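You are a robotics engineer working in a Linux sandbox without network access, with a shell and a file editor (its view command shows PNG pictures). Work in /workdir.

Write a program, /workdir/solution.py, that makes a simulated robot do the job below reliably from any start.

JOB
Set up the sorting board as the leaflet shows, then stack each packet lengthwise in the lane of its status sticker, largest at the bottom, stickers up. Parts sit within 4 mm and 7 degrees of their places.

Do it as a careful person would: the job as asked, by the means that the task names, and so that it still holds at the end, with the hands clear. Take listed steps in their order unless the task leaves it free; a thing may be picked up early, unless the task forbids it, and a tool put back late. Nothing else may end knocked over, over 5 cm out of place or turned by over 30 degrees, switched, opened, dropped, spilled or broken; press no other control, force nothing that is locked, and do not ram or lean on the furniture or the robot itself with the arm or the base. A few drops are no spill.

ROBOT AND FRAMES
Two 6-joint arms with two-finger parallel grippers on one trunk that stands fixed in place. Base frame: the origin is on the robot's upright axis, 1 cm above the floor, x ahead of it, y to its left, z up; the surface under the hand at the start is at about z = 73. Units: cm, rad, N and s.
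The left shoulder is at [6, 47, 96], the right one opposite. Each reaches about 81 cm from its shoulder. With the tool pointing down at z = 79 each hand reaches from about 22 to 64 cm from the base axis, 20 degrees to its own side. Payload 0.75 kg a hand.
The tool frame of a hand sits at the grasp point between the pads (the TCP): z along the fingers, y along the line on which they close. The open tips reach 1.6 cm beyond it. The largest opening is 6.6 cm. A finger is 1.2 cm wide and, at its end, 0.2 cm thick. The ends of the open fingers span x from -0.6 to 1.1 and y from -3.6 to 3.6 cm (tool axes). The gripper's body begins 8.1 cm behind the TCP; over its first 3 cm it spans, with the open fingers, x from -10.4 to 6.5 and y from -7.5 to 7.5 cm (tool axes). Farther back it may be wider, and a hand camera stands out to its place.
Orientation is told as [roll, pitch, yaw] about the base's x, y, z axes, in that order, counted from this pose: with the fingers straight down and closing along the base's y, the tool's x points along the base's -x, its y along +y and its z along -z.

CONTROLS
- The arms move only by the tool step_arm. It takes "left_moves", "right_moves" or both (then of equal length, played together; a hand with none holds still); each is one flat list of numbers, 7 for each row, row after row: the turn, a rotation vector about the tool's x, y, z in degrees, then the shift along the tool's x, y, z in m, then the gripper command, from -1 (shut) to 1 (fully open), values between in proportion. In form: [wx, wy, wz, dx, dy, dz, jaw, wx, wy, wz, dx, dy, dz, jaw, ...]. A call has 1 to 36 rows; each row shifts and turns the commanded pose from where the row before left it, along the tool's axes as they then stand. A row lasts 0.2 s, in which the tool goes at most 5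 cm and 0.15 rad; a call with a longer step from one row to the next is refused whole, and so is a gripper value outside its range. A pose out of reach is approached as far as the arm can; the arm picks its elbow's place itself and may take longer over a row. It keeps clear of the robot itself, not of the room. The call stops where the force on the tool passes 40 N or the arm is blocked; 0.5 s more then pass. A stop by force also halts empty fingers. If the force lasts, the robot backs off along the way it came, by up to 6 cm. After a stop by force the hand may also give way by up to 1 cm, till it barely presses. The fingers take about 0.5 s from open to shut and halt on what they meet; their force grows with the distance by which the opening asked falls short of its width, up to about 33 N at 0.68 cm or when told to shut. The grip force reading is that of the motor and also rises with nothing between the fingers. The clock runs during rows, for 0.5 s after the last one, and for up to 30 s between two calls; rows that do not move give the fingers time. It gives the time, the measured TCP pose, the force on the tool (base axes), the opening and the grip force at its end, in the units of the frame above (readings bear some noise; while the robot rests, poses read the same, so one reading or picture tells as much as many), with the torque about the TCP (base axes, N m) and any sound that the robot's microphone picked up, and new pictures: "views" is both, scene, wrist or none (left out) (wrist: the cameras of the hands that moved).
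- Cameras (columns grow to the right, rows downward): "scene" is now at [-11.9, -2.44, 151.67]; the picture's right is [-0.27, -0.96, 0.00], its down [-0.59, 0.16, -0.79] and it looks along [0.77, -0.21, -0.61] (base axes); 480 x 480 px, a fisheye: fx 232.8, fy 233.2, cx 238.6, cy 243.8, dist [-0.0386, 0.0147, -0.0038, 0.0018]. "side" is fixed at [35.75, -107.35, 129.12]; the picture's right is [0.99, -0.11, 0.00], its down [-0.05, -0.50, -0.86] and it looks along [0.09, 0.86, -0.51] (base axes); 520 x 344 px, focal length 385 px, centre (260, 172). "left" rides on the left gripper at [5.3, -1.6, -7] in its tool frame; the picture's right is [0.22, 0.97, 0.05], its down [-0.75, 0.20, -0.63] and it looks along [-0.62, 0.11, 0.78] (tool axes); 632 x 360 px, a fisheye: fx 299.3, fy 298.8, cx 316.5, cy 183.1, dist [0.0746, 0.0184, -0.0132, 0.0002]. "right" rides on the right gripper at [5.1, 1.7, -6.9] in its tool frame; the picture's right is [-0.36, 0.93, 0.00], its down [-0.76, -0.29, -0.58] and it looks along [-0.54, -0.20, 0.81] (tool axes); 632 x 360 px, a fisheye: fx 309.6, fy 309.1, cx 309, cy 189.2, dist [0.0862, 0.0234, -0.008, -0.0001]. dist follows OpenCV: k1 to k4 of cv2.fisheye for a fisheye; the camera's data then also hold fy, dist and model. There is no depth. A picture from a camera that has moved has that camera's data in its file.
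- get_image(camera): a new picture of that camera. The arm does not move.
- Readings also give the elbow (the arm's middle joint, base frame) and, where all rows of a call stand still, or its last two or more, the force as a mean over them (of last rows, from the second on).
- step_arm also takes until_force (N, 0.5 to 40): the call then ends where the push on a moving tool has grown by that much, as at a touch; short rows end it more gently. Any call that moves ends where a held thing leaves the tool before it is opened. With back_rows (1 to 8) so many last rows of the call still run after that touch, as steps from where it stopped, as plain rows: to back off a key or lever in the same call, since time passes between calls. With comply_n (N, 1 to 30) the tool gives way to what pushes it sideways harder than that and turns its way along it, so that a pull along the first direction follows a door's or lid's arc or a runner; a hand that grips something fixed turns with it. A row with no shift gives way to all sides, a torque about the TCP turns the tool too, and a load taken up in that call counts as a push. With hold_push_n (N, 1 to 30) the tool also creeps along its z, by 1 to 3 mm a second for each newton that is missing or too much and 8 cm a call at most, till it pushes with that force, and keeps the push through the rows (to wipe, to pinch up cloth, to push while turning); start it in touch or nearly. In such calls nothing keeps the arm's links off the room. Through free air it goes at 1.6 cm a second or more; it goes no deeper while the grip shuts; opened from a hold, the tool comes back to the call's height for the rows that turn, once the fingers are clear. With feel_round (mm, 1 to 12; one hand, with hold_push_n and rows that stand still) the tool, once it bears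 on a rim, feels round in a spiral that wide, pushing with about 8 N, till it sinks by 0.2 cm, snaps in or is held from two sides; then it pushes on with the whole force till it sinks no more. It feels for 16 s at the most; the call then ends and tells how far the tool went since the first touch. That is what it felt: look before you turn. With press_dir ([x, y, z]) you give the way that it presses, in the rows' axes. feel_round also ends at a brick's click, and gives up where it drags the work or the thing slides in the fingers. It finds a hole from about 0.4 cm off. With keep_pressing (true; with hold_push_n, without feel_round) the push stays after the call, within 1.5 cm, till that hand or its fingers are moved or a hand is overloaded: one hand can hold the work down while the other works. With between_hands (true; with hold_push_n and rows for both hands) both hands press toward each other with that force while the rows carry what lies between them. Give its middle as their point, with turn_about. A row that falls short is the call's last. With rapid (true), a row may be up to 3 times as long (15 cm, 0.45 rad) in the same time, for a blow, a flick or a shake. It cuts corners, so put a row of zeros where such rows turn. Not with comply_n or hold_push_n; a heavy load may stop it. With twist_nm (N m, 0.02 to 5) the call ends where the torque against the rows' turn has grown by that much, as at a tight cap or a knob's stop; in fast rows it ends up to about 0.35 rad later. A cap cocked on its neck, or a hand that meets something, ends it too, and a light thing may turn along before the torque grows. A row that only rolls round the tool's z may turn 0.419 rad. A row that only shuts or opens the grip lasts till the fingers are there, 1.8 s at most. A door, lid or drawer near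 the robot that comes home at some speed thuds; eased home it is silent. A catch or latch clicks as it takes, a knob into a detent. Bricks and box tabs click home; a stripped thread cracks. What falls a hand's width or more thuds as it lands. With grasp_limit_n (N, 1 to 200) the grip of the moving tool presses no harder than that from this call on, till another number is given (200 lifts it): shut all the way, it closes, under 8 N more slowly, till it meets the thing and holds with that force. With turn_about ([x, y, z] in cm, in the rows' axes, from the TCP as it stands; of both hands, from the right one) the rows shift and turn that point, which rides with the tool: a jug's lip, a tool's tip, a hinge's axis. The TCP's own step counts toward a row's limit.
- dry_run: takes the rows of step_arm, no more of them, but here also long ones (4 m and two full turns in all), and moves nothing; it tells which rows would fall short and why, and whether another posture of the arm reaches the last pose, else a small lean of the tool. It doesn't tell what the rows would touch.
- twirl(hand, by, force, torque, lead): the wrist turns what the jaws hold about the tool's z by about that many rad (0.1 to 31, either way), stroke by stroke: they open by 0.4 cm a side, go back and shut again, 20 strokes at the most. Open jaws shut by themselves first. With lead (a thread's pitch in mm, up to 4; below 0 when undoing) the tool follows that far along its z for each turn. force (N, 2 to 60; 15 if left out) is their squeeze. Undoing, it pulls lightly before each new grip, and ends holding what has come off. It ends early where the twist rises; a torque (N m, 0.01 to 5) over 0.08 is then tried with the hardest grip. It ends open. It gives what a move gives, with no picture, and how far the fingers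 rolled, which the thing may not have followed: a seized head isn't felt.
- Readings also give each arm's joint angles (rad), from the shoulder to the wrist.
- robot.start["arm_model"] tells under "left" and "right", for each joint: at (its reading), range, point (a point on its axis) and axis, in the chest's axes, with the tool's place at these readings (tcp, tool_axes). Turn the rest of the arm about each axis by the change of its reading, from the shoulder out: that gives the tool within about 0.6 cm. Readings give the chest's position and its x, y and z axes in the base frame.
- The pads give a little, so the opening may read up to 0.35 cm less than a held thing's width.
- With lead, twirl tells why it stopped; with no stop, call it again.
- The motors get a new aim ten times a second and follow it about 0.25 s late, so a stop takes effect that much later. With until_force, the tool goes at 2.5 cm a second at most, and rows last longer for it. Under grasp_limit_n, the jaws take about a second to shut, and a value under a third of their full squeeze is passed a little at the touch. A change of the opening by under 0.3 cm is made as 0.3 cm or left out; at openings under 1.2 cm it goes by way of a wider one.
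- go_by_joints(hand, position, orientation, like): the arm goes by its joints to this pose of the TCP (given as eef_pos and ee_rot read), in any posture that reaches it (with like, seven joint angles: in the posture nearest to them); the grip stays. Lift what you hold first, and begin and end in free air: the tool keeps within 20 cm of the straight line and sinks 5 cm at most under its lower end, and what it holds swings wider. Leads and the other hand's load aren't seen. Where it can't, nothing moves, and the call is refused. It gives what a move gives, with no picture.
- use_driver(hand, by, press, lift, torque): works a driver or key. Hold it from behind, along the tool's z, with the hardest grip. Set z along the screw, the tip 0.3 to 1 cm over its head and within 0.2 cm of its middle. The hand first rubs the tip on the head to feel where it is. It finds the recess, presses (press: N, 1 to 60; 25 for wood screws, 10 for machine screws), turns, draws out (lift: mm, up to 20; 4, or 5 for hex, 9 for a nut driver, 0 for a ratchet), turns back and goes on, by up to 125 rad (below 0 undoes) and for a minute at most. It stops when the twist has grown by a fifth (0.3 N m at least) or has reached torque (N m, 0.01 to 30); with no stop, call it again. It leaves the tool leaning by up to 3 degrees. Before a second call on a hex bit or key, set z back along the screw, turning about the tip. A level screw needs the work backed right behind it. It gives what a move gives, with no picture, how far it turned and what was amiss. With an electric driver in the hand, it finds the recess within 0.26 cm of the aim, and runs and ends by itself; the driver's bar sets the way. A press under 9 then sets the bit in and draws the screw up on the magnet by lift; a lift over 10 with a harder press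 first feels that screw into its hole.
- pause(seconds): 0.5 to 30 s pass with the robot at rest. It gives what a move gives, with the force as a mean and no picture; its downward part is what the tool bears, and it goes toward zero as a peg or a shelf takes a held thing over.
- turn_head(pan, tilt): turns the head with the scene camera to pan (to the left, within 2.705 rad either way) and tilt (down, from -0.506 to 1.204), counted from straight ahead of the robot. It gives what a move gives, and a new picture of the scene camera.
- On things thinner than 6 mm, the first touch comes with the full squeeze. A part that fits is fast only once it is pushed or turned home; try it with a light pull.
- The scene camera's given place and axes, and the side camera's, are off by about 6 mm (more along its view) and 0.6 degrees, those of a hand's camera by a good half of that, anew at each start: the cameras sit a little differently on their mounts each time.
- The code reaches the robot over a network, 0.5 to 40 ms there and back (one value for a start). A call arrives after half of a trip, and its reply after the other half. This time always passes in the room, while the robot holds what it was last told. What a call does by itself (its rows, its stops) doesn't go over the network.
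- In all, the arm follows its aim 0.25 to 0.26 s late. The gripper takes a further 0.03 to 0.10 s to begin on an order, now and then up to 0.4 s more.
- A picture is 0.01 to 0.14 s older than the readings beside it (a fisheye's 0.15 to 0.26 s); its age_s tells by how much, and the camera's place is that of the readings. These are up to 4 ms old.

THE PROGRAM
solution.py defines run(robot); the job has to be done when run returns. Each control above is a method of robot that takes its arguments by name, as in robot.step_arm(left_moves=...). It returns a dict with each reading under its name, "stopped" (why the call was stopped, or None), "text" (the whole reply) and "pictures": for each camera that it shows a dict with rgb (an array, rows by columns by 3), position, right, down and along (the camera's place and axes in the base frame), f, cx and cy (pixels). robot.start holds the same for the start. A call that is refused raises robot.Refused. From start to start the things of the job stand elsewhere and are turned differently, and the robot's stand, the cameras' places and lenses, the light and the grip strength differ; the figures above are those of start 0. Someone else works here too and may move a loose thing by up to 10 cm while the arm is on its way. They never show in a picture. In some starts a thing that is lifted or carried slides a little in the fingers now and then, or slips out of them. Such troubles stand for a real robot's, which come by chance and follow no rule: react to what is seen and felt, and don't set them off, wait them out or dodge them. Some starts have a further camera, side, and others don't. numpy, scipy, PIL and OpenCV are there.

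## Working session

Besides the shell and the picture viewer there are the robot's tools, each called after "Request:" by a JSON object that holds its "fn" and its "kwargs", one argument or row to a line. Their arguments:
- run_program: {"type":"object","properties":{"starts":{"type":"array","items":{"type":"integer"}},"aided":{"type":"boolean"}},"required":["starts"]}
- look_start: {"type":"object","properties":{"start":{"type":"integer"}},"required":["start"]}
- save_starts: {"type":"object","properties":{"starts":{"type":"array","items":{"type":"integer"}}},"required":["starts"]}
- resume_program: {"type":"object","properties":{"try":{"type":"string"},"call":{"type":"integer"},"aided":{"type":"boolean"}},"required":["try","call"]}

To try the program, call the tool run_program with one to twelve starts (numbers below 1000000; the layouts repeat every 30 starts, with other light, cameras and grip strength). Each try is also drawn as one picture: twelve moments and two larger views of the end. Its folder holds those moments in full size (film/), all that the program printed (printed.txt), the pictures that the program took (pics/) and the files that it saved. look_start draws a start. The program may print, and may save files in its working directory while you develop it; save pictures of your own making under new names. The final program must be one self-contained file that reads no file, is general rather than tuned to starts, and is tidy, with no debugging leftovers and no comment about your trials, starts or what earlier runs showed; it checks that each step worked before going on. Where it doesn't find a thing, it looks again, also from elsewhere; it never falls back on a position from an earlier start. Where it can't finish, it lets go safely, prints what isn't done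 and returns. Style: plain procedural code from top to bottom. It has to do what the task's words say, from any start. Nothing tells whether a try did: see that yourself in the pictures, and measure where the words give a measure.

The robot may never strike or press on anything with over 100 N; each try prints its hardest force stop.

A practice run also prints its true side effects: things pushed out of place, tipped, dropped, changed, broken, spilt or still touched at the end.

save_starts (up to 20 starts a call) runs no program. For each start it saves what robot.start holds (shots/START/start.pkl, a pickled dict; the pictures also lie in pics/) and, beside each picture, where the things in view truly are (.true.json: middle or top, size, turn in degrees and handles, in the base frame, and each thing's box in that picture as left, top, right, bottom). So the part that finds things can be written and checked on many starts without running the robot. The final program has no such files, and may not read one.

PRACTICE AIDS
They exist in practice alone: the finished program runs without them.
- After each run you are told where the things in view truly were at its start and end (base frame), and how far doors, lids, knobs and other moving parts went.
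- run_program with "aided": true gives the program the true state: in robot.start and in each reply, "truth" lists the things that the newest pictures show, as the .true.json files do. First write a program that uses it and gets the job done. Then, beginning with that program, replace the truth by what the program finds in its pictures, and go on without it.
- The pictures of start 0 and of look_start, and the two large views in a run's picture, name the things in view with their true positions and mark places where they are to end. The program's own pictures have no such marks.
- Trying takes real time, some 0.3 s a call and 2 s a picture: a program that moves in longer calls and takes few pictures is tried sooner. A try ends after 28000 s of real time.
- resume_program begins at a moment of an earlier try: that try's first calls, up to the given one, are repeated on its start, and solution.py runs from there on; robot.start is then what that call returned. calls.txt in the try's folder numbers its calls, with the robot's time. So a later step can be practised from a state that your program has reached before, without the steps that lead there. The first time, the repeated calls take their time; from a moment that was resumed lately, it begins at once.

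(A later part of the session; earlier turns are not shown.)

```bash
cd /workdir; cat > dev.py <<'E'
import json,glob,pickle,numpy as np,cv2
def truth(s):
    T={}
    for f in glob.glob(f'shots/{s}/pics/*.true.json'):
        for t in json.load(open(f))['things']:
            T[(t['name'],tuple(t['centre']))]=t
    return list(T.values())
def start(s): return pickle.load(open(f'shots/{s}/start.pkl','rb'))
def proj(c,P):
    P=np.asarray(P,float); R=np.array([c['right'],c['down'],c['along']])
    q=(P-np.array(c['position']))@R.T
    if c.get('model')=='fisheye':
        r=np.hypot(q[...,0],q[...,1])+1e-12; th=np.arctan2(r,q[...,2]); k=c['dist']
        d=th*(1+k[0]*th**2+k[1]*th**4+k[2]*th**6+k[3]*th**8)/r
    else: d=1/q[...,2]
    return np.stack([c['cx']+c['f']*d*q[...,0],c['cy']+c.get('fy',c['f'])*d*q[...,1]],-1)
def ortho(c,z,x0,x1,y0,y1,res):
    X,Y=np.meshgrid(np.arange(x1,x0,-res),np.arange(y1,y0,-res),indexing='ij')
    uv=proj(c,np.stack([X,Y,X*0+z],-1)).astype(np.float32)
    return cv2.remap(c['rgb'],uv[...,0],uv[...,1],cv2.INTER_CUBIC)
def save(n,im): cv2.imwrite(n,np.ascontiguousarray(im[...,::-1]) if im.ndim==3 else im)
def grid(ims,n):
    h=max(i.shape[0] for i in ims); w=max(i.shape[1] for i in ims)
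    out=np.zeros((h*((len(ims)+n-1)//n),w*n,3),np.uint8)
    for k,i in enumerate(ims): out[k//n*h:k//n*h+i.shape[0],k%n*w:k%n*w+i.shape[1]]=i if i.ndim==3 else i[...,None]
    return out
E
python3 - <<'E'
from dev import *
ims=[]
for s in range(30):
    T=truth(s); d=start(s)
    z=min(t['foot_top_z'][0] for t in T)
    sg=np.array([t['centre'] for t in T if 'sign' in t['name']]); dv=np.array([t['centre'] for t in T if 'divider' in t['name']]); pk=np.array([t['centre'] for t in T if 'packet' in t['name']])
    print(s,len(T),z,'div',[t['size'] for t in T if 'divider' in t['name']][0],'signs',sg[:,:2].min(0),sg[:,:2].max(0),'div',dv[:,:2].min(0),dv[:,:2].max(0),'pk',pk[:,:2].min(0),pk[:,:2].max(0),max(t['tilt'] for t in T),'side' in d['pictures'],d['head pan, tilt'])
    im=ortho(d['pictures']['scene'],z,15,95,-80,80,0.4); cv2.putText(im,str(s),(5,20),0,0.7,(255,255,0),2)
    for y in (47,-47): cv2.circle(im,(int((80-y)/.4),int((95-6)/.4)),int(60/.4),(255,0,0),1)
    ims.append(im)
save('v/a.png',grid(ims,4))
E
```

```text
0 16 73.0 div [2.4, 17.3, 4.9] signs [ 61.4 -52.6] [69.6 28.3] div [ 32.6 -27.5] [43.  -4.5] pk [ 34.1 -60.9] [58.6 30.4] 0 True [-0.271, 0.653]
1 16 73.9 div [2.3, 17.0, 4.8] signs [ 61.3 -43.3] [66.6 38.8] div [ 30.6 -14.5] [43.3  9.2] pk [ 37.6 -48.9] [58.3 44.9] 0 True [0.044, 0.6]
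2 16 73.2 div [2.3, 17.3, 4.9] signs [ 58.8 -66.8] [61.  14.3] div [ 29.2 -36.9] [ 39.3 -15.2] pk [ 31.2 -69.8] [51.5 22.1] 0 True [-0.037, 0.932]
3 16 73.1 div [2.4, 18.1, 5.1] signs [ 69.6 -43.8] [72.3 37.6] div [ 38.4 -12.2] [47.  44.4] pk [ 42.4 -47.7] [62.7 41.3] 0 True [-0.157, 1.201]
4 16 74.7 div [2.5, 18.4, 5.2] signs [ 59.2 -46.5] [68.3 34.3] div [ 31.2 -14.6] [40.6  8.4] pk [ 32.9 -46.8] [62.6 41.7] 0 True [0.169, 1.152]
5 16 74.7 div [2.5, 18.3, 5.2] signs [ 58.6 -35.6] [61.7 44. ] div [30.8 -6.5] [37.8 15.5] pk [ 33.4 -40.6] [52.3 51. ] 0 True [0.005, 0.93]
6 16 73.5 div [2.5, 18.2, 5.1] signs [ 58.6 -56.3] [63.1 25.4] div [ 29.2 -26.3] [38.5 -5.4] pk [ 32.9 -61.3] [51.6 29.3] 0 True [-0.586, 0.853]
7 16 74.6 div [2.5, 18.4, 5.2] signs [ 61.8 -61.9] [62.9 20.1] div [ 33.2 -31.4] [ 41.8 -10.7] pk [ 34.6 -66.9] [69.7 22.7] 0 True [-0.143, 1.201]
8 16 73.1 div [2.5, 18.5, 5.2] signs [ 67.3 -51.5] [74.  30.4] div [ 36.9 -22.8] [49.3 -3.7] pk [ 39.6 -56.8] [59.5 34.3] 0 True [-0.374, 0.848]
9 16 74.2 div [2.5, 18.3, 5.2] signs [ 61.6 -39.7] [66.2 41.9] div [ 30.  -10.9] [40.7 10.2] pk [ 33.3 -46.1] [56.4 44.7] 0 True [0.12, 0.756]
10 16 74.2 div [2.3, 17.3, 4.9] signs [ 58.7 -45.9] [67.8 34.6] div [ 30. -13.] [42.4 11.5] pk [ 30.7 -48.1] [59.  42.5] 0 True [0.143, 0.525]
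11 16 73.8 div [2.5, 18.3, 5.2] signs [ 64.8 -45.9] [67.2 36.2] div [ 33.6 -18.7] [41.7  5.9] pk [ 37.4 -52. ] [60.2 42. ] 0 True [-0.33, 0.894]
12 16 73.8 div [2.4, 17.8, 5.0] signs [ 58.7 -56. ] [63.2 23.2] div [ 30.2 -31.9] [40.1  8.5] pk [ 34.3 -64.1] [53.3 29.2] 0 True [-0.414, 1.075]
13 16 74.6 div [2.3, 16.6, 4.7] signs [ 59.6 -58. ] [69.1 21.5] div [ 33.1 -25.6] [41.8  0.3] pk [ 32.6 -59.7] [61.5 27.4] 0 True [-0.506, 0.873]
14 16 73.4 div [2.3, 16.9, 4.8] signs [ 63.6 -41.4] [67.  39.3] div [ 33.9 -15.2] [42.2  5.7] pk [ 36.2 -48.6] [55.9 44.1] 0 True [0.272, 1.201]
15 16 74.4 div [2.3, 16.7, 4.7] signs [ 56.1 -60.5] [63.7 17.7] div [ 29.4 -33.6] [ 36.8 -12.2] pk [ 35.5 -66.4] [69.5 23.1] 0 True [-0.007, 0.848]
16 16 74.1 div [2.5, 18.3, 5.2] signs [ 60.  -27.9] [66.9 53.4] div [31.9  2.1] [38.2 54.8] pk [ 32.4 -34.2] [52.5 57.5] 0 True [0.176, 0.721]
17 16 74.7 div [2.2, 16.4, 4.6] signs [ 61.7 -51.5] [65.6 28.1] div [ 31.9 -27.2] [42.7  0.2] pk [ 34.6 -56.3] [56.3 34.3] 0 True [-0.223, 1.031]
18 16 73.5 div [2.3, 17.0, 4.8] signs [ 59.9 -46.2] [69.2 34.8] div [ 30.4 -15.3] [43.9 10.8] pk [ 30.8 -49.4] [59.5 40. ] 0 True [-0.016, 0.942]
19 16 74.0 div [2.3, 16.8, 4.7] signs [ 56.5 -47.8] [62.4 32.7] div [ 28.3 -17.8] [38.5  5.2] pk [ 33.5 -52.3] [52.2 40.3] 0 True [-0.099, 1.201]
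20 16 74.7 div [2.4, 17.9, 5.1] signs [ 61.7 -48.7] [66.2 32.5] div [ 30.7 -21.9] [41.1 -0.1] pk [ 32.6 -53.5] [57.1 35.7] 0 True [0.243, 0.922]
21 16 73.7 div [2.4, 17.6, 5.0] signs [ 67.2 -46.5] [70.3 35.2] div [ 37.2 -14.3] [45.4  9.8] pk [ 41.2 -47.6] [62.2 40.8] 0 True [0.239, 1.148]
22 16 73.2 div [2.3, 17.2, 4.9] signs [ 56.1 -48. ] [64.6 31.3] div [ 28.9 -18.1] [39.7  8.5] pk [ 28.9 -49.9] [55.7 40.4] 0 True [-0.182, 1.025]
23 16 73.6 div [2.4, 17.7, 5.0] signs [ 61.5 -46.2] [66.4 34.8] div [ 33.  -16.4] [41.6  7.9] pk [ 35.3 -51.3] [61.3 39.9] 0 True [-0.103, 0.911]
24 16 74.8 div [2.3, 16.7, 4.7] signs [ 52.2 -57. ] [59.7 21.6] div [ 23.8 -27.5] [33.5 -5.2] pk [ 29.3 -63.4] [55.  27.8] 0 True [-0.497, 1.059]
25 16 74.8 div [2.4, 17.7, 5.0] signs [ 61.4 -45.5] [67.9 34. ] div [ 33.7 -22.7] [39.9  2. ] pk [ 31.8 -54.1] [47.7 35.6] 0 True [0.07, 1.148]
26 16 73.5 div [2.5, 18.2, 5.1] signs [ 61.6 -61.2] [63.2 20.1] div [ 30.5 -34.1] [37.9 -8.7] pk [ 34.  -65.3] [52.  26.6] 0 True [0.054, 0.559]
27 16 73.6 div [2.4, 17.5, 4.9] signs [ 55.5 -68. ] [62.1 14. ] div [ 27.3 -35.3] [ 61.4 -14. ] pk [ 30.3 -71.2] [51.6 19.4] 0 True [-0.607, 0.721]
28 16 73.6 div [2.3, 17.0, 4.8] signs [ 61.9 -45.8] [71.3 34.4] div [ 34.4 -13.6] [45.   6.7] pk [ 33.4 -45. ] [65.5 43. ] 0 True [-0.194, 0.635]
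29 16 74.2 div [2.3, 16.7, 4.7] signs [ 59.7 -56.1] [66.5 24.7] div [ 32.3 -31.2] [40.9 -3.9] pk [ 32.7 -63.5] [57.4 29.6] 0 True [0.105, 0.552]
```

View /workdir/v/a.png

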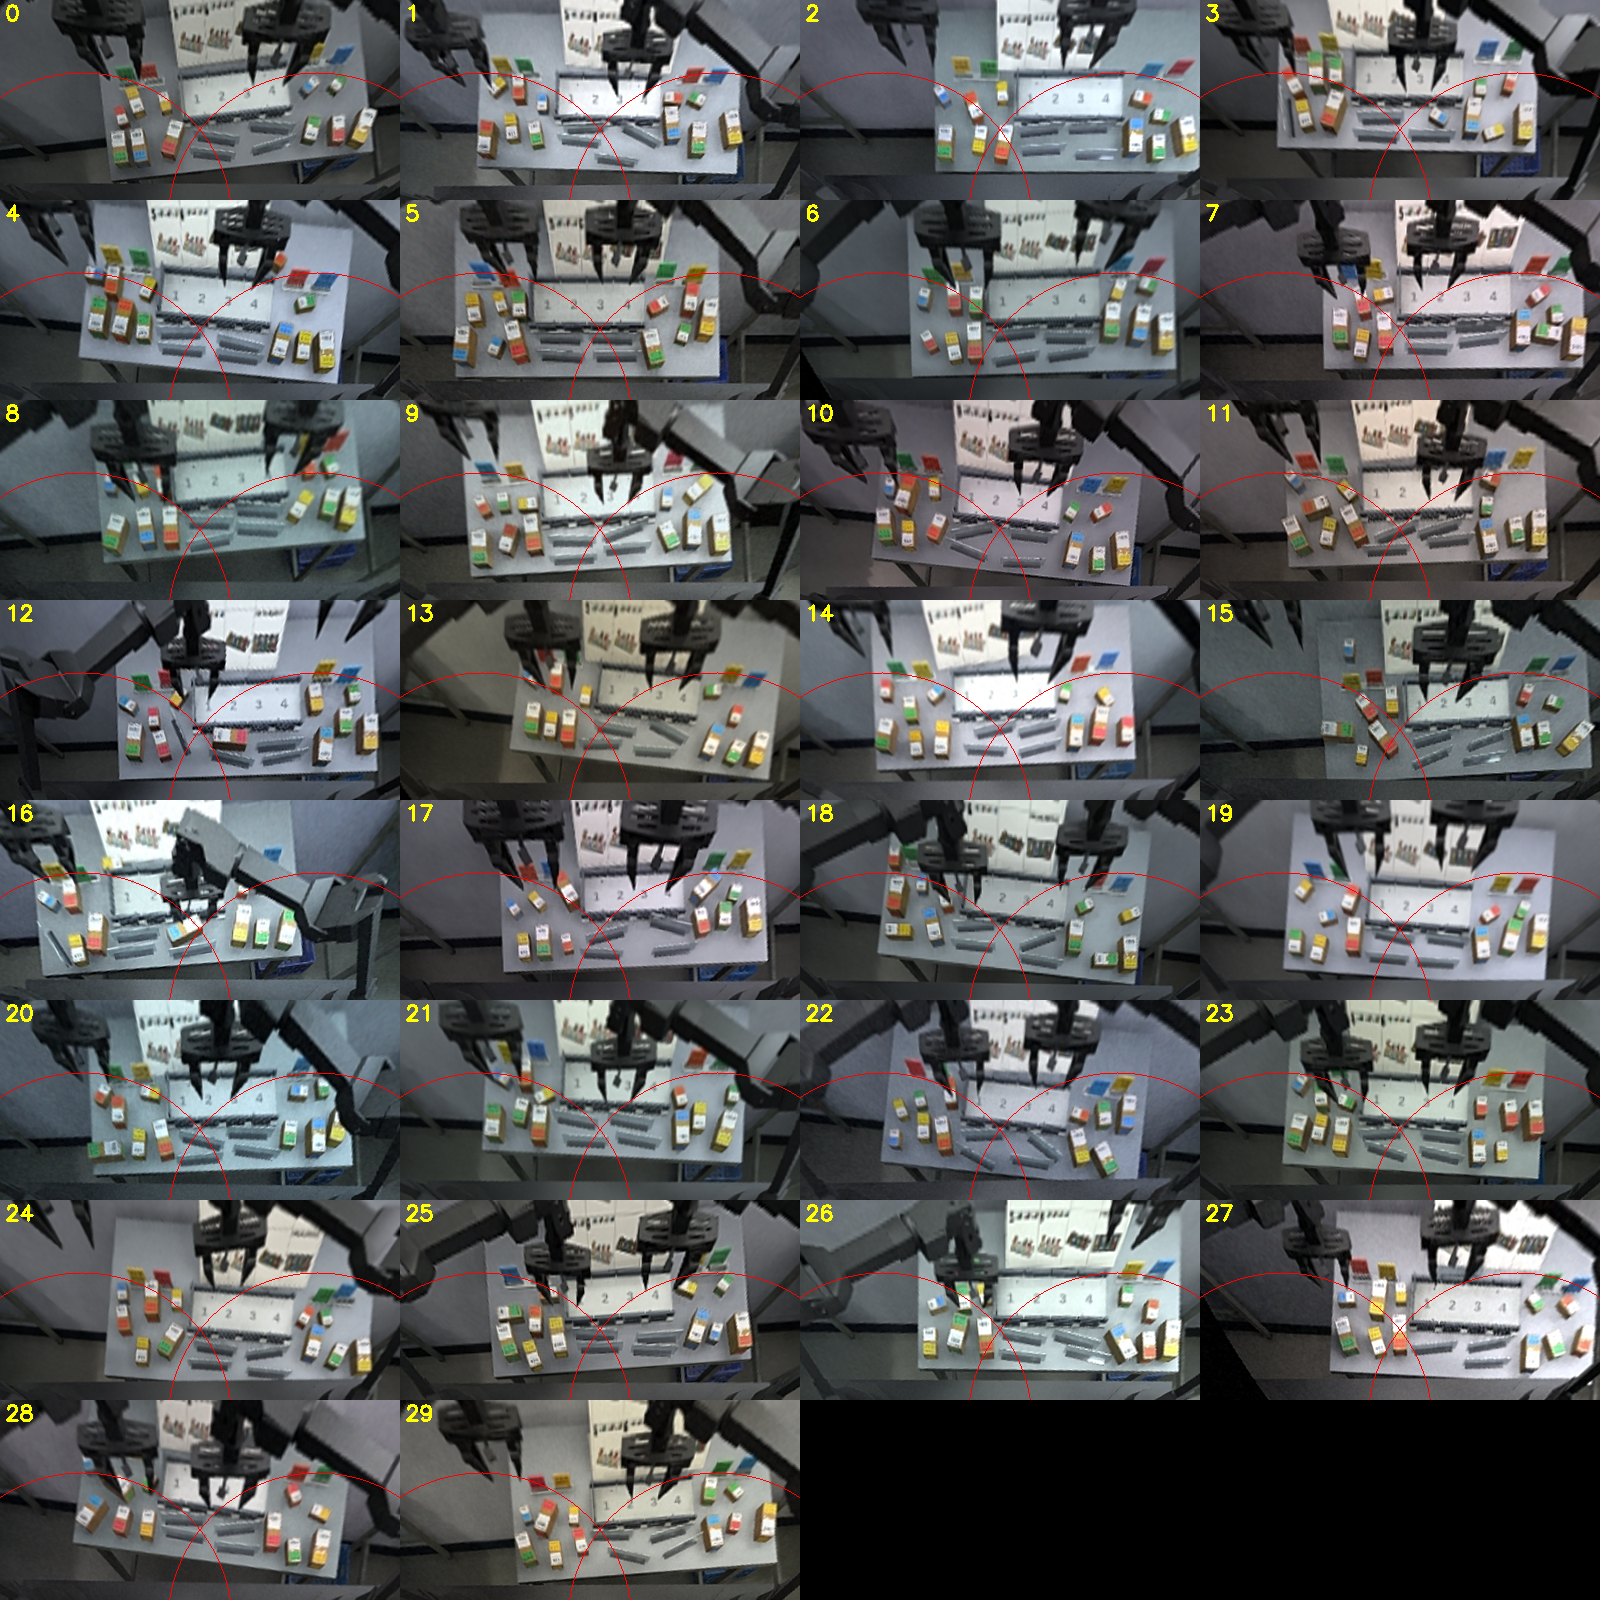

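```bash
cd /workdir; cat > solution.py <<'E'
import numpy as np, pickle, time
from scipy.spatial.transform import Rotation as Rot
R0=np.diag([-1.,1,-1])
def pose(r,h):
    return np.array(r[h+'_eef_pos']), Rot.from_euler('xyz',r[h+'_ee_rot']).as_matrix()@R0
def ori(roll,pitch,yaw): return Rot.from_euler('xyz',[roll,pitch,yaw],degrees=True).as_matrix()@R0
def rows(p,R,p1,R1,jaw):
    w=Rot.from_matrix(R.T@R1).as_rotvec()
    n=int(max(1,np.ceil(np.linalg.norm(p1-p)/3),np.ceil(np.linalg.norm(w)/0.12)))
    out=[]
    for i in range(n):
        Ri=R@Rot.from_rotvec(w*i/n).as_matrix()
        out+=list(np.degrees(w/n))+list(Ri.T@(p1-p)/n/100)+[jaw]
    return [float(x) for x in out]
def run(robot):
    log=[robot.start]
    r=robot.start
    print([a for a in dir(robot) if not a.startswith('_')])
    def go(h,p,R,jaw=1,views='wrist'):
        nonlocal r
        p0,Ra=pose(r,h)
        r=robot.step_arm(**{h+'_moves':rows(p0,Ra,np.array(p,float),R,jaw)},views=views)
        p1,Rb=pose(r,h)
        print(len(log),h,p,'err',np.round(p1-p,2),np.round(np.degrees(Rot.from_matrix(Rb@R.T).as_rotvec()),2),r['stopped'],r[h+'_wrist_force'],r[h+'_joint angles'])
        log.append(r)
    def img(c):
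        q=robot.get_image(camera=c); log.append(q); return q
    go('right',[40,-70,100],ori(0,0,0)); print(r['text']); q=img('side'); print(q['text'],q.keys())
    for i in range(3):
        r=robot.step_arm(right_moves=[0,0,0,0,0,0,1]); print(r['right_eef_pos'],r['right_ee_rot'])
    for i in range(6):
        r=robot.step_arm(right_moves=[0,0,0,0.001,0,0,1]); print(r['right_eef_pos'],r['right_ee_rot'])
    go('right',[40,-70,100],ori(0,0,90),-1); img('side')
    go('right',[45,-45,90],ori(0,0,0))
    go('right',[45,-25,88],ori(0,0,0))
    go('right',[55,-25,85],ori(0,0,0))
    go('right',[55,-15,85],ori(0,-20,0))
    go('right',[55,-5,85],ori(0,-40,0));img('side')
    go('right',[62,-15,92],ori(0,-30,0))
    go('right',[40,-15,88],ori(0,0,0))
    go('right',[45,-15,95],ori(0,0,90))
    go('right',[45,-15,95],ori(0,0,170))
    go('right',[55,-5,85],ori(0,35,180));img('side')
    print(robot.dry_run(right_moves=[0,0,0,0,0.3,0,1])['text'])
    print(robot.dry_run(right_moves=[0,0,0,0,-0.3,0,1])['text'])
    r=robot.turn_head(pan=-0.2,tilt=0.9); log.append(r)
    pickle.dump(log,open('log.pkl','wb'))
E
```

```text
(no output)
```

Request:
{"fn": "run_program", "kwargs": {
  "starts": [0],
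  "aided": true
}}

```text
start 0: the program ran to its end; ended at 37 s after 28 calls; force stops 0; side effects: none; picture: runs/004_start0/film.png
truly, at the start (base frame, cm): short lane divider middle [32.6, -4.5, 75.5], turned -7.0 degrees; short lane divider middle [36.2, -27.5, 75.5], turned 16.0 degrees; short lane divider middle [38.8, -6.0, 75.5], turned -8.0 degrees; short lane divider middle [43.0, -26.8, 75.5], turned -5.0 degrees; yellow lane sign middle [69.6, -42.0, 76.4], turned 96.0 degrees; blue lane sign middle [68.9, -52.6, 76.4], turned -82.0 degrees; green lane sign middle [61.4, 28.3, 76.4], turned -83.0 degrees; red lane sign middle [62.3, 19.8, 76.4], turned 98.0 degrees; large done packet middle [34.1, 30.4, 75.2], turned -82.0 degrees; large problem packet middle [37.6, 10.6, 75.4], turned -107.0 degrees; large in process packet middle [34.5, 23.1, 75.3], turned -80.0 degrees; large pending packet middle [42.6, -60.9, 75.1], turned -111.0 degrees; medium pending packet middle [52.6, 25.1, 74.7], turned 109.0 degrees; medium problem packet middle [41.6, -51.5, 75.0], turned -89.0 degrees; medium done packet middle [41.9, -42.0, 74.8], turned 77.0 degrees; small in process packet middle [58.6, -41.6, 74.5], turned -137.0 degrees
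truly, at the end (base frame, cm): short lane divider middle [32.6, -4.5, 75.5], turned -7.0 degrees; short lane divider middle [36.2, -27.5, 75.5], turned 16.0 degrees; short lane divider middle [38.8, -6.0, 75.5], turned -8.0 degrees; short lane divider middle [43.0, -26.8, 75.5], turned -5.0 degrees; yellow lane sign middle [69.6, -42.0, 76.4], turned 96.0 degrees; blue lane sign middle [68.9, -52.6, 76.4], turned -82.0 degrees; green lane sign middle [61.4, 28.3, 76.4], turned -83.0 degrees; red lane sign middle [62.3, 19.8, 76.4], turned 98.0 degrees; large done packet middle [34.1, 30.4, 75.2], turned -82.0 degrees; large problem packet middle [37.6, 10.6, 75.4], turned -107.0 degrees; large in process packet middle [34.5, 23.1, 75.3], turned -80.0 degrees; large pending packet middle [42.6, -60.9, 75.1], turned -111.0 degrees; medium pending packet middle [52.6, 25.1, 74.7], turned 109.0 degrees; medium problem packet middle [41.6, -51.5, 75.0], turned -89.0 degrees; medium done packet middle [41.9, -42.0, 74.8], turned 77.0 degrees; small in process packet middle [58.6, -41.6, 74.5], turned -137.0 degrees
t_opening: 6.61
right_grasp_force: 0.0
right_joint angles: [-0.599, 0.187, 0.0, 1.548, 0.01, 1.421, -0.602]
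right_elbow: [15.4, -53.4, 124.42]
right joints allow a turn about the tool's z of: [3.665, -2.443]
chest position: [0.0, -0.02, 96.01]
chest axes: [[1.0, 0.0, 0.0], [0.0, 1.0, 0.0], [0.0, 0.0, 1.0]]
head pan, tilt: [-0.271, 0.653]
taken dict_keys(['stopped', 'text', 'taken', 'truth', 'pictures'])
[39.83, -69.89, 99.49] [0.017, 0.004, 0.0]
[39.83, -69.89, 99.49] [0.017, 0.004, 0.0]
[39.83, -69.89, 99.49] [0.017, 0.004, 0.0]
[39.83, -69.9, 99.5] [0.017, 0.004, 0.0]
[39.82, -69.92, 99.5] [0.017, 0.004, 0.0]
[39.79, -69.96, 99.49] [0.017, 0.004, 0.0]
[39.75, -69.95, 99.45] [0.017, 0.005, 0.0]
[39.66, -69.94, 99.34] [0.021, 0.007, 0.0]
[39.47, -69.96, 99.16] [0.024, 0.01, -0.002]
3 right [40, -70, 100] err [-0.24  0.06 -0.56] [ 0.69  0.52 -0.1 ] None [-3.8, 1.8, -4.2] [-0.599, 0.19, 0.0, 1.546, 0.005, 1.421, -2.169]
5 right [45, -45, 90] err [-0.1  -0.39  0.6 ] [-1.25 -0.93  0.79] None [-5.2, -0.3, 1.0] [0.052, 0.204, 0.0, 1.838, -0.026, 1.087, 0.051]
6 right [45, -25, 88] err [ 0.32 -0.17 -0.27] [-0.69 -0.29 -0.17] None [-8.2, -4.7, -1.0] [0.513, 0.431, 0.0, 1.59, -0.014, 1.122, 0.522]
7 right [55, -25, 85] err [-0.17  0.18  0.18] [ 0.11  0.17 -0.11] None [-11.8, -5.6, 0.0] [0.426, 0.757, 0.0, 1.101, 0.003, 1.285, 0.426]
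8 right [55, -15, 85] err [ 0.18 -0.19 -0.56] [-0.32  0.98 -0.29] None [0.5, 0.9, 0.0] [0.642, 0.766, 0.0, 1.15, -0.243, 0.974, 0.757]
9 right [55, -5, 85] err [ 0.04 -0.14  0.4 ] [ 0.17 -0.22 -0.08] None [-9.4, -10.2, 0.5] [0.859, 0.881, 0.0, 1.021, -0.695, 0.864, 1.22]
11 right [62, -15, 92] err [-0.25  0.42 -1.68] [-0.8   0.6   0.18] None [-5.6, -3.4, -3.8] [0.618, 0.855, 0.0, 0.831, -0.342, 1.058, 0.719]
12 right [40, -15, 88] err [ 0.43 -0.15 -0.04] [ 0.12 -0.8   0.34] None [8.6, 8.3, -1.4] [0.75, 0.48, 0.0, 1.499, -0.009, 1.15, 0.747]
13 right [45, -15, 95] err [-0.35 -0.17  1.36] [ 0.68 -0.52 -0.79] None [-9.4, -7.3, -2.8] [0.688, 0.511, 0.0, 1.155, 0.003, 1.459, -0.871]
14 right [45, -15, 95] err [-0.01  0.    0.27] [ 0.28 -0.05 -0.12] None [-4.9, -4.0, 0.1] [0.686, 0.541, 0.0, 1.145, 0.002, 1.452, -2.279]
15 right [55, -5, 85] err [-0.01 -0.16 -0.24] [-0.33  0.62  0.49] None [-10.4, -10.5, 1.7] [0.838, 0.918, 0.0, 0.93, -0.548, 0.939, -2.065]
every row is in reach
right hand would fall short: row 1 (row 1: joint 2 at its end (1 is at the shoulder); short by 25.0 cm and 0.0 rad; no clear posture reaches the last pose from here)
```

```bash
cd /workdir; ls runs/004_start0 runs/004_start0/pics runs/004_start0/film | head -80 | tr '\n' ' '; head -3 runs/004_start0/printed.txt; head -5 runs/004_start0/calls.txt | cut -c1-200; python3 - <<'E'
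from dev import *
L=pickle.load(open('runs/004_start0/log.pkl','rb'))
save('v/a.png',grid([cv2.resize(r['pictures']['side']['rgb'],None,fx=1.5,fy=1.5) for r in L[1:] if 'side' in r['pictures']],2))
save('v/b.png',grid([r['pictures']['right']['rgb'][::-1,::-1] for r in L[1:] if 'right' in r['pictures']],3))
print([t['name'] for t in L[5]['truth']] if isinstance(L[5]['truth'],list) else L[5]['truth'].keys())
E
```

```text
runs/004_start0: calls.txt film film.png log.pkl pics printed.txt solution.py  runs/004_start0/film: 00_0s.png 01_5s.png 02_5s.png 03_10s.png 04_18s.png 05_18s.png 06_24s.png 07_24s.png 08_31s.png 09_37s.png 10_37s.png 11_37s.png  runs/004_start0/pics: 000_left.json 000_left.png 000_right.json 000_right.png 000_scene.json 000_scene.png 000_side.json 000_side.png 001_right.json 001_right.png 002_side.json 002_side.png 014_right.json 014_right.png 015_side.json 015_side.png 016_right.json 016_right.png 018_right.json 018_right.png 019_right.json 019_right.png 020_right.json 020_right.png 021_right.json 021_right.png 023_side.json 023_side.png 024_right.json 024_right.png 025_right.json 025_right.png 026_right.json 026_right.png 028_right.json 028_right.png 029_right.json 029_right.png 030_side.json 030_side.png 033_scene.json 033_scene.png ['Refused', 'start']
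1 right [40, -70, 100] err [-0.22  0.23 -0.5 ] [ 0.92  0.23 -0.  ] None [-7.9, 5.2, -2.9] [-0.599, 0.187, 0.0, 1.548, 0.01, 1.421, -0.602]
t: 4.3
1 4.3 s step_arm
2 4.4 s get_image
3 5.1 s step_arm
4 5.9 s step_arm
5 6.6 s step_arm
['short lane divider', 'short lane divider', 'short lane divider', 'short lane divider', 'yellow lane sign', 'blue lane sign', 'green lane sign', 'red lane sign', 'large done packet', 'large problem packet', 'large in process packet', 'large pending packet', 'medium pending packet', 'medium problem packet', 'medium done packet', 'small in process packet']
```

View /workdir/v/a.png

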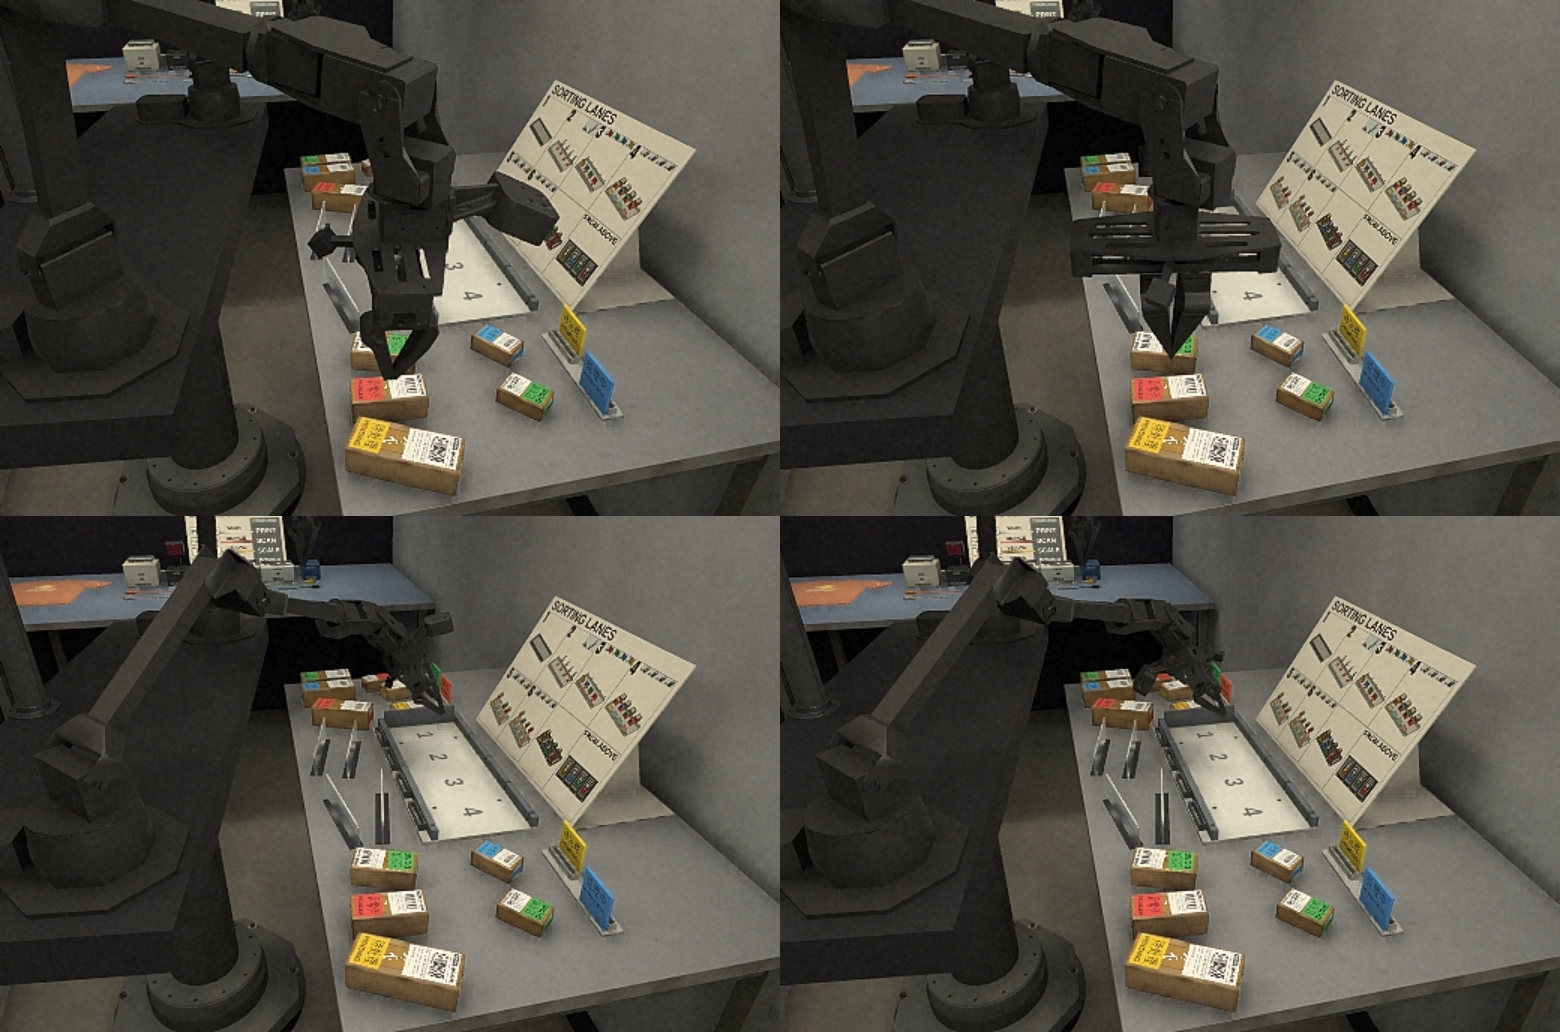

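View /workdir/v/b.png

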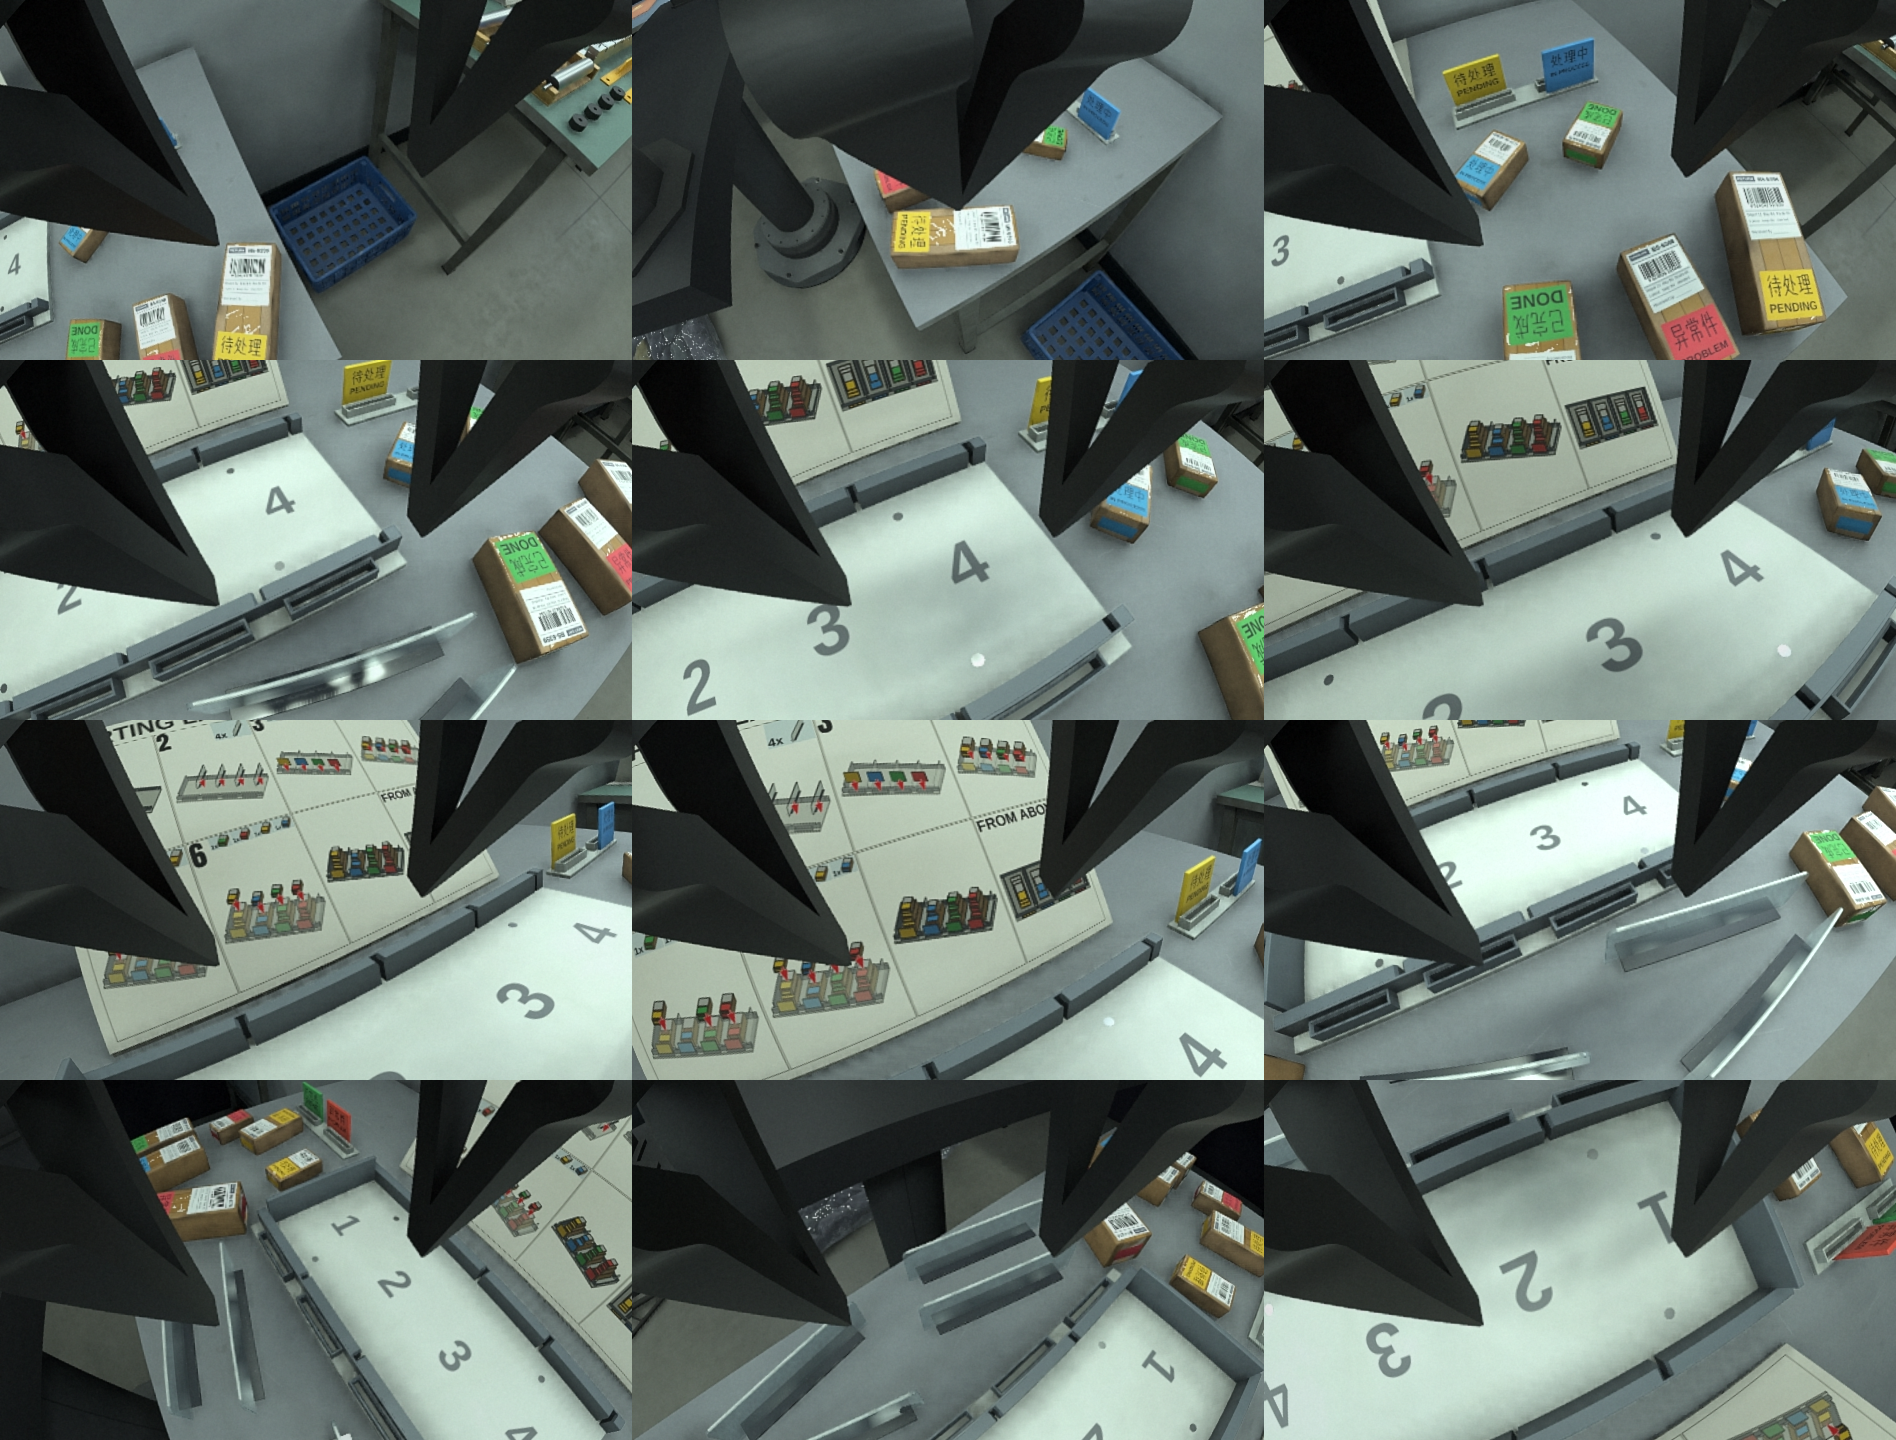

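View /workdir/runs/004_start0/film.png

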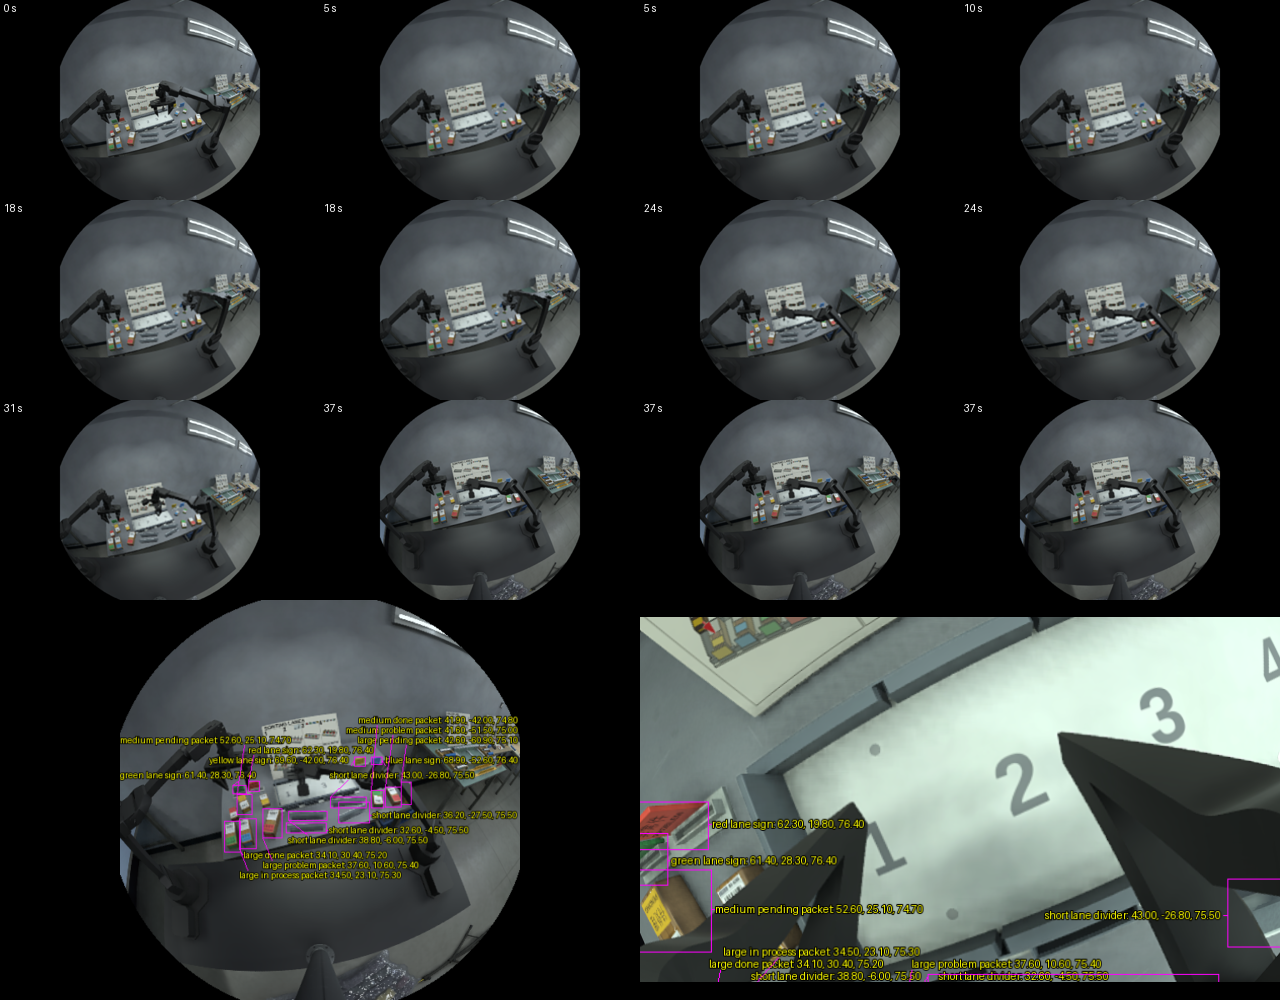

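```bash
cd /workdir
python3 - <<'E'
from dev import *
from scipy.spatial.transform import Rotation as Rot
np.set_printoptions(precision=3,suppress=True,linewidth=150)
for s in (0,1,7):
  for h in ('left','right'):
    m=start(s)['arm_model'][h]
    P=np.array(m['point']+[m['tcp']]);A=np.array(m['axis']);T=np.array(m['tool_axes'])
    for i in range(7):
        R=Rot.from_rotvec(-A[i]*m['at'][i]).as_matrix()
        P[i+1:]=(P[i+1:]-P[i])@R.T+P[i]; A[i+1:]=A[i+1:]@R.T; T=T@R.T
    print(h,P.round(2).tolist(),A.round(3).tolist(),T.round(3).tolist()) if s<2 else 0
import collections
S=collections.defaultdict(list)
for s in range(30):
    T=truth(s); k=[t['size'][1] for t in T if 'divider' in t['name']][0]/17.5
    z=min(t['foot_top_z'][0] for t in T)
    for t in T: S[t['name']].append(list(np.array(t['size'])/k)+[(t['foot_top_z'][0]-z)/k])
for n,v in S.items(): print(n,np.mean(v,0),np.std(v,0))
R0=np.diag([-1.,1,-1])
for s in range(8):
    d=start(s)
    for h in ('left','right'):
        c=d['pictures'][h];R=Rot.from_euler('xyz',d[h+'_ee_rot']).as_matrix()@R0
        print(s,h,R.T@(c['position']-d[h+'_eef_pos']),R.T@c['right'],R.T@c['along'],c['f'],c['cx'],c['cy'],c['rgb'].shape)
E
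```

```text
left [[6.0, 47.0, -4.81], [6.0, 47.0, 0.0], [6.0, 47.0, 0.0], [11.96, 47.0, 30.01], [11.97, 47.0, 50.0], [11.96, 47.0, 60.0], [11.97, 47.0, 70.47], [11.97, 46.99, 79.97]] [[0.0, 0.0, -1.0], [-0.0, 1.0, 0.0], [0.0, 0.0, 0.0], [-0.0, 1.0, -0.0], [-0.0, 0.0, -1.0], [-0.0, 1.0, -0.0], [-0.0, 0.0, -1.0]] [[1.0, -0.001, 0.001], [0.001, 1.0, 0.0], [-0.001, -0.0, 1.0]]
right [[6.0, -47.0, -4.8], [6.0, -47.0, 0.0], [6.0, -47.0, 0.0], [11.96, -47.0, 30.0], [11.96, -47.0, 50.0], [11.96, -47.0, 60.0], [11.96, -47.0, 70.47], [11.96, -47.0, 79.97]] [[0.0, 0.0, 1.0], [0.0, 1.0, 0.0], [0.0, 0.0, 0.0], [0.0, 1.0, -0.0], [-0.0, -0.0, 1.0], [-0.0, 1.0, -0.0], [0.0, 0.0, 1.0]] [[1.0, 0.001, 0.001], [-0.001, 1.0, -0.0], [-0.001, 0.0, 1.0]]
left [[6.0, 47.0, -4.8], [6.0, 47.0, 0.0], [6.0, 47.0, 0.0], [11.95, 47.0, 30.0], [11.96, 47.0, 50.01], [11.96, 47.0, 60.0], [11.95, 47.0, 70.48], [11.95, 47.0, 79.98]] [[0.0, 0.0, -1.0], [-0.0, 1.0, 0.0], [0.0, 0.0, 0.0], [-0.0, 1.0, -0.0], [-0.0, 0.0, -1.0], [-0.0, 1.0, 0.0], [0.0, 0.0, -1.0]] [[1.0, -0.001, 0.001], [0.001, 1.0, 0.0], [-0.001, -0.0, 1.0]]
right [[6.0, -47.0, -4.81], [6.0, -47.0, 0.0], [6.0, -47.0, 0.0], [11.95, -47.0, 30.0], [11.96, -47.0, 50.0], [11.95, -47.0, 60.0], [11.95, -47.0, 70.48], [11.94, -47.0, 79.99]] [[0.0, 0.0, 1.0], [0.0, 1.0, 0.0], [0.0, 0.0, 0.0], [0.0, 1.0, -0.0], [0.0, 0.0, 1.0], [0.0, 1.0, 0.0], [-0.0, 0.0, 1.0]] [[1.0, 0.001, 0.001], [-0.001, 1.0, -0.0], [-0.001, 0.0, 1.0]]
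short lane divider [ 2.378 17.5    4.943  0.003] [0.028 0.    0.026 0.017]
yellow lane sign [6.327 0.5   5.741 0.502] [0.036 0.019 0.028 0.036]
blue lane sign [6.327 0.5   5.741 0.502] [0.036 0.019 0.028 0.036]
green lane sign [6.327 0.5   5.741 0.502] [0.036 0.019 0.028 0.036]
red lane sign [6.327 0.5   5.741 0.502] [0.036 0.019 0.028 0.036]
large done packet [ 5.545 12.361  4.348  0.   ] [0.027 0.033 0.032 0.   ]
large problem packet [ 5.342 12.956  4.746  0.   ] [0.028 0.037 0.028 0.   ]
large in process packet [ 5.243 12.663  4.54   0.   ] [0.026 0.035 0.03  0.   ]
large pending packet [ 5.445 13.256  4.145  0.003] [0.027 0.036 0.029 0.017]
medium pending packet [ 4.846 10.278  3.356  0.   ] [0.027 0.034 0.026 0.   ]
medium problem packet [4.746 9.982 3.949 0.   ] [0.028 0.034 0.029 0.   ]
medium done packet [4.943 9.39  3.559 0.   ] [0.026 0.028 0.028 0.   ]
small in process packet [4.045 6.912 2.96  0.   ] [0.028 0.028 0.024 0.   ]
0 left [ 5.343 -1.65  -6.989] [0.222 0.974 0.046] [-0.623  0.105  0.775] 299.3 316.5 183.1 (360, 632, 3)
0 right [ 5.087  1.532 -6.913] [-0.355  0.935 -0.003] [-0.545 -0.205  0.813] 309.6 309.0 189.2 (360, 632, 3)
1 left [ 5.226 -1.926 -6.893] [ 0.208  0.978 -0.017] [-0.6    0.141  0.788] 324.3 309.1 181.4 (360, 632, 3)
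1 right [ 5.398  0.976 -7.095] [-0.189  0.98   0.064] [-0.615 -0.169  0.77 ] 290.8 319.2 169.2 (360, 632, 3)
2 left [ 4.75  -1.629 -7.064] [ 0.284  0.958 -0.031] [-0.58   0.198  0.79 ] 293.1 335.0 176.5 (360, 632, 3)
2 right [ 5.223  1.17  -6.985] [-0.312  0.947 -0.072] [-0.528 -0.11   0.842] 311.7 310.7 182.8 (360, 632, 3)
3 left [ 5.124 -1.658 -7.044] [0.225 0.974 0.001] [-0.553  0.127  0.824] 321.9 325.9 179.3 (360, 632, 3)
3 right [ 4.997  0.657 -7.339] [-0.22   0.975 -0.003] [-0.568 -0.126  0.814] 306.3 328.3 179.7 (360, 632, 3)
4 left [ 4.815 -1.569 -7.258] [ 0.358  0.934 -0.   ] [-0.614  0.236  0.753] 315.1 317.6 180.7 (360, 632, 3)
4 right [ 5.203  1.598 -7.281] [-0.166  0.986 -0.011] [-0.57  -0.087  0.817] 302.4 313.9 182.9 (360, 632, 3)
5 left [ 4.868 -1.792 -6.839] [ 0.198  0.978 -0.072] [-0.523  0.168  0.836] 320.4 310.4 177.9 (360, 632, 3)
5 right [ 5.323  1.428 -7.363] [-0.298  0.954  0.029] [-0.537 -0.193  0.821] 329.5 320.8 178.4 (360, 632, 3)
6 left [ 5.367 -2.052 -7.338] [ 0.19   0.982 -0.016] [-0.637  0.136  0.759] 303.0 323.4 176.8 (360, 632, 3)
6 right [ 4.562  1.368 -6.892] [-0.258  0.962 -0.086] [-0.613 -0.094  0.784] 317.5 307.3 187.5 (360, 632, 3)
7 left [ 4.661 -1.641 -6.828] [ 0.218  0.975 -0.035] [-0.641  0.171  0.748] 301.7 329.5 181.2 (360, 632, 3)
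7 right [ 5.014  0.971 -7.146] [-0.298  0.954 -0.026] [-0.571 -0.156  0.806] 295.7 322.9 176.5 (360, 632, 3)
```

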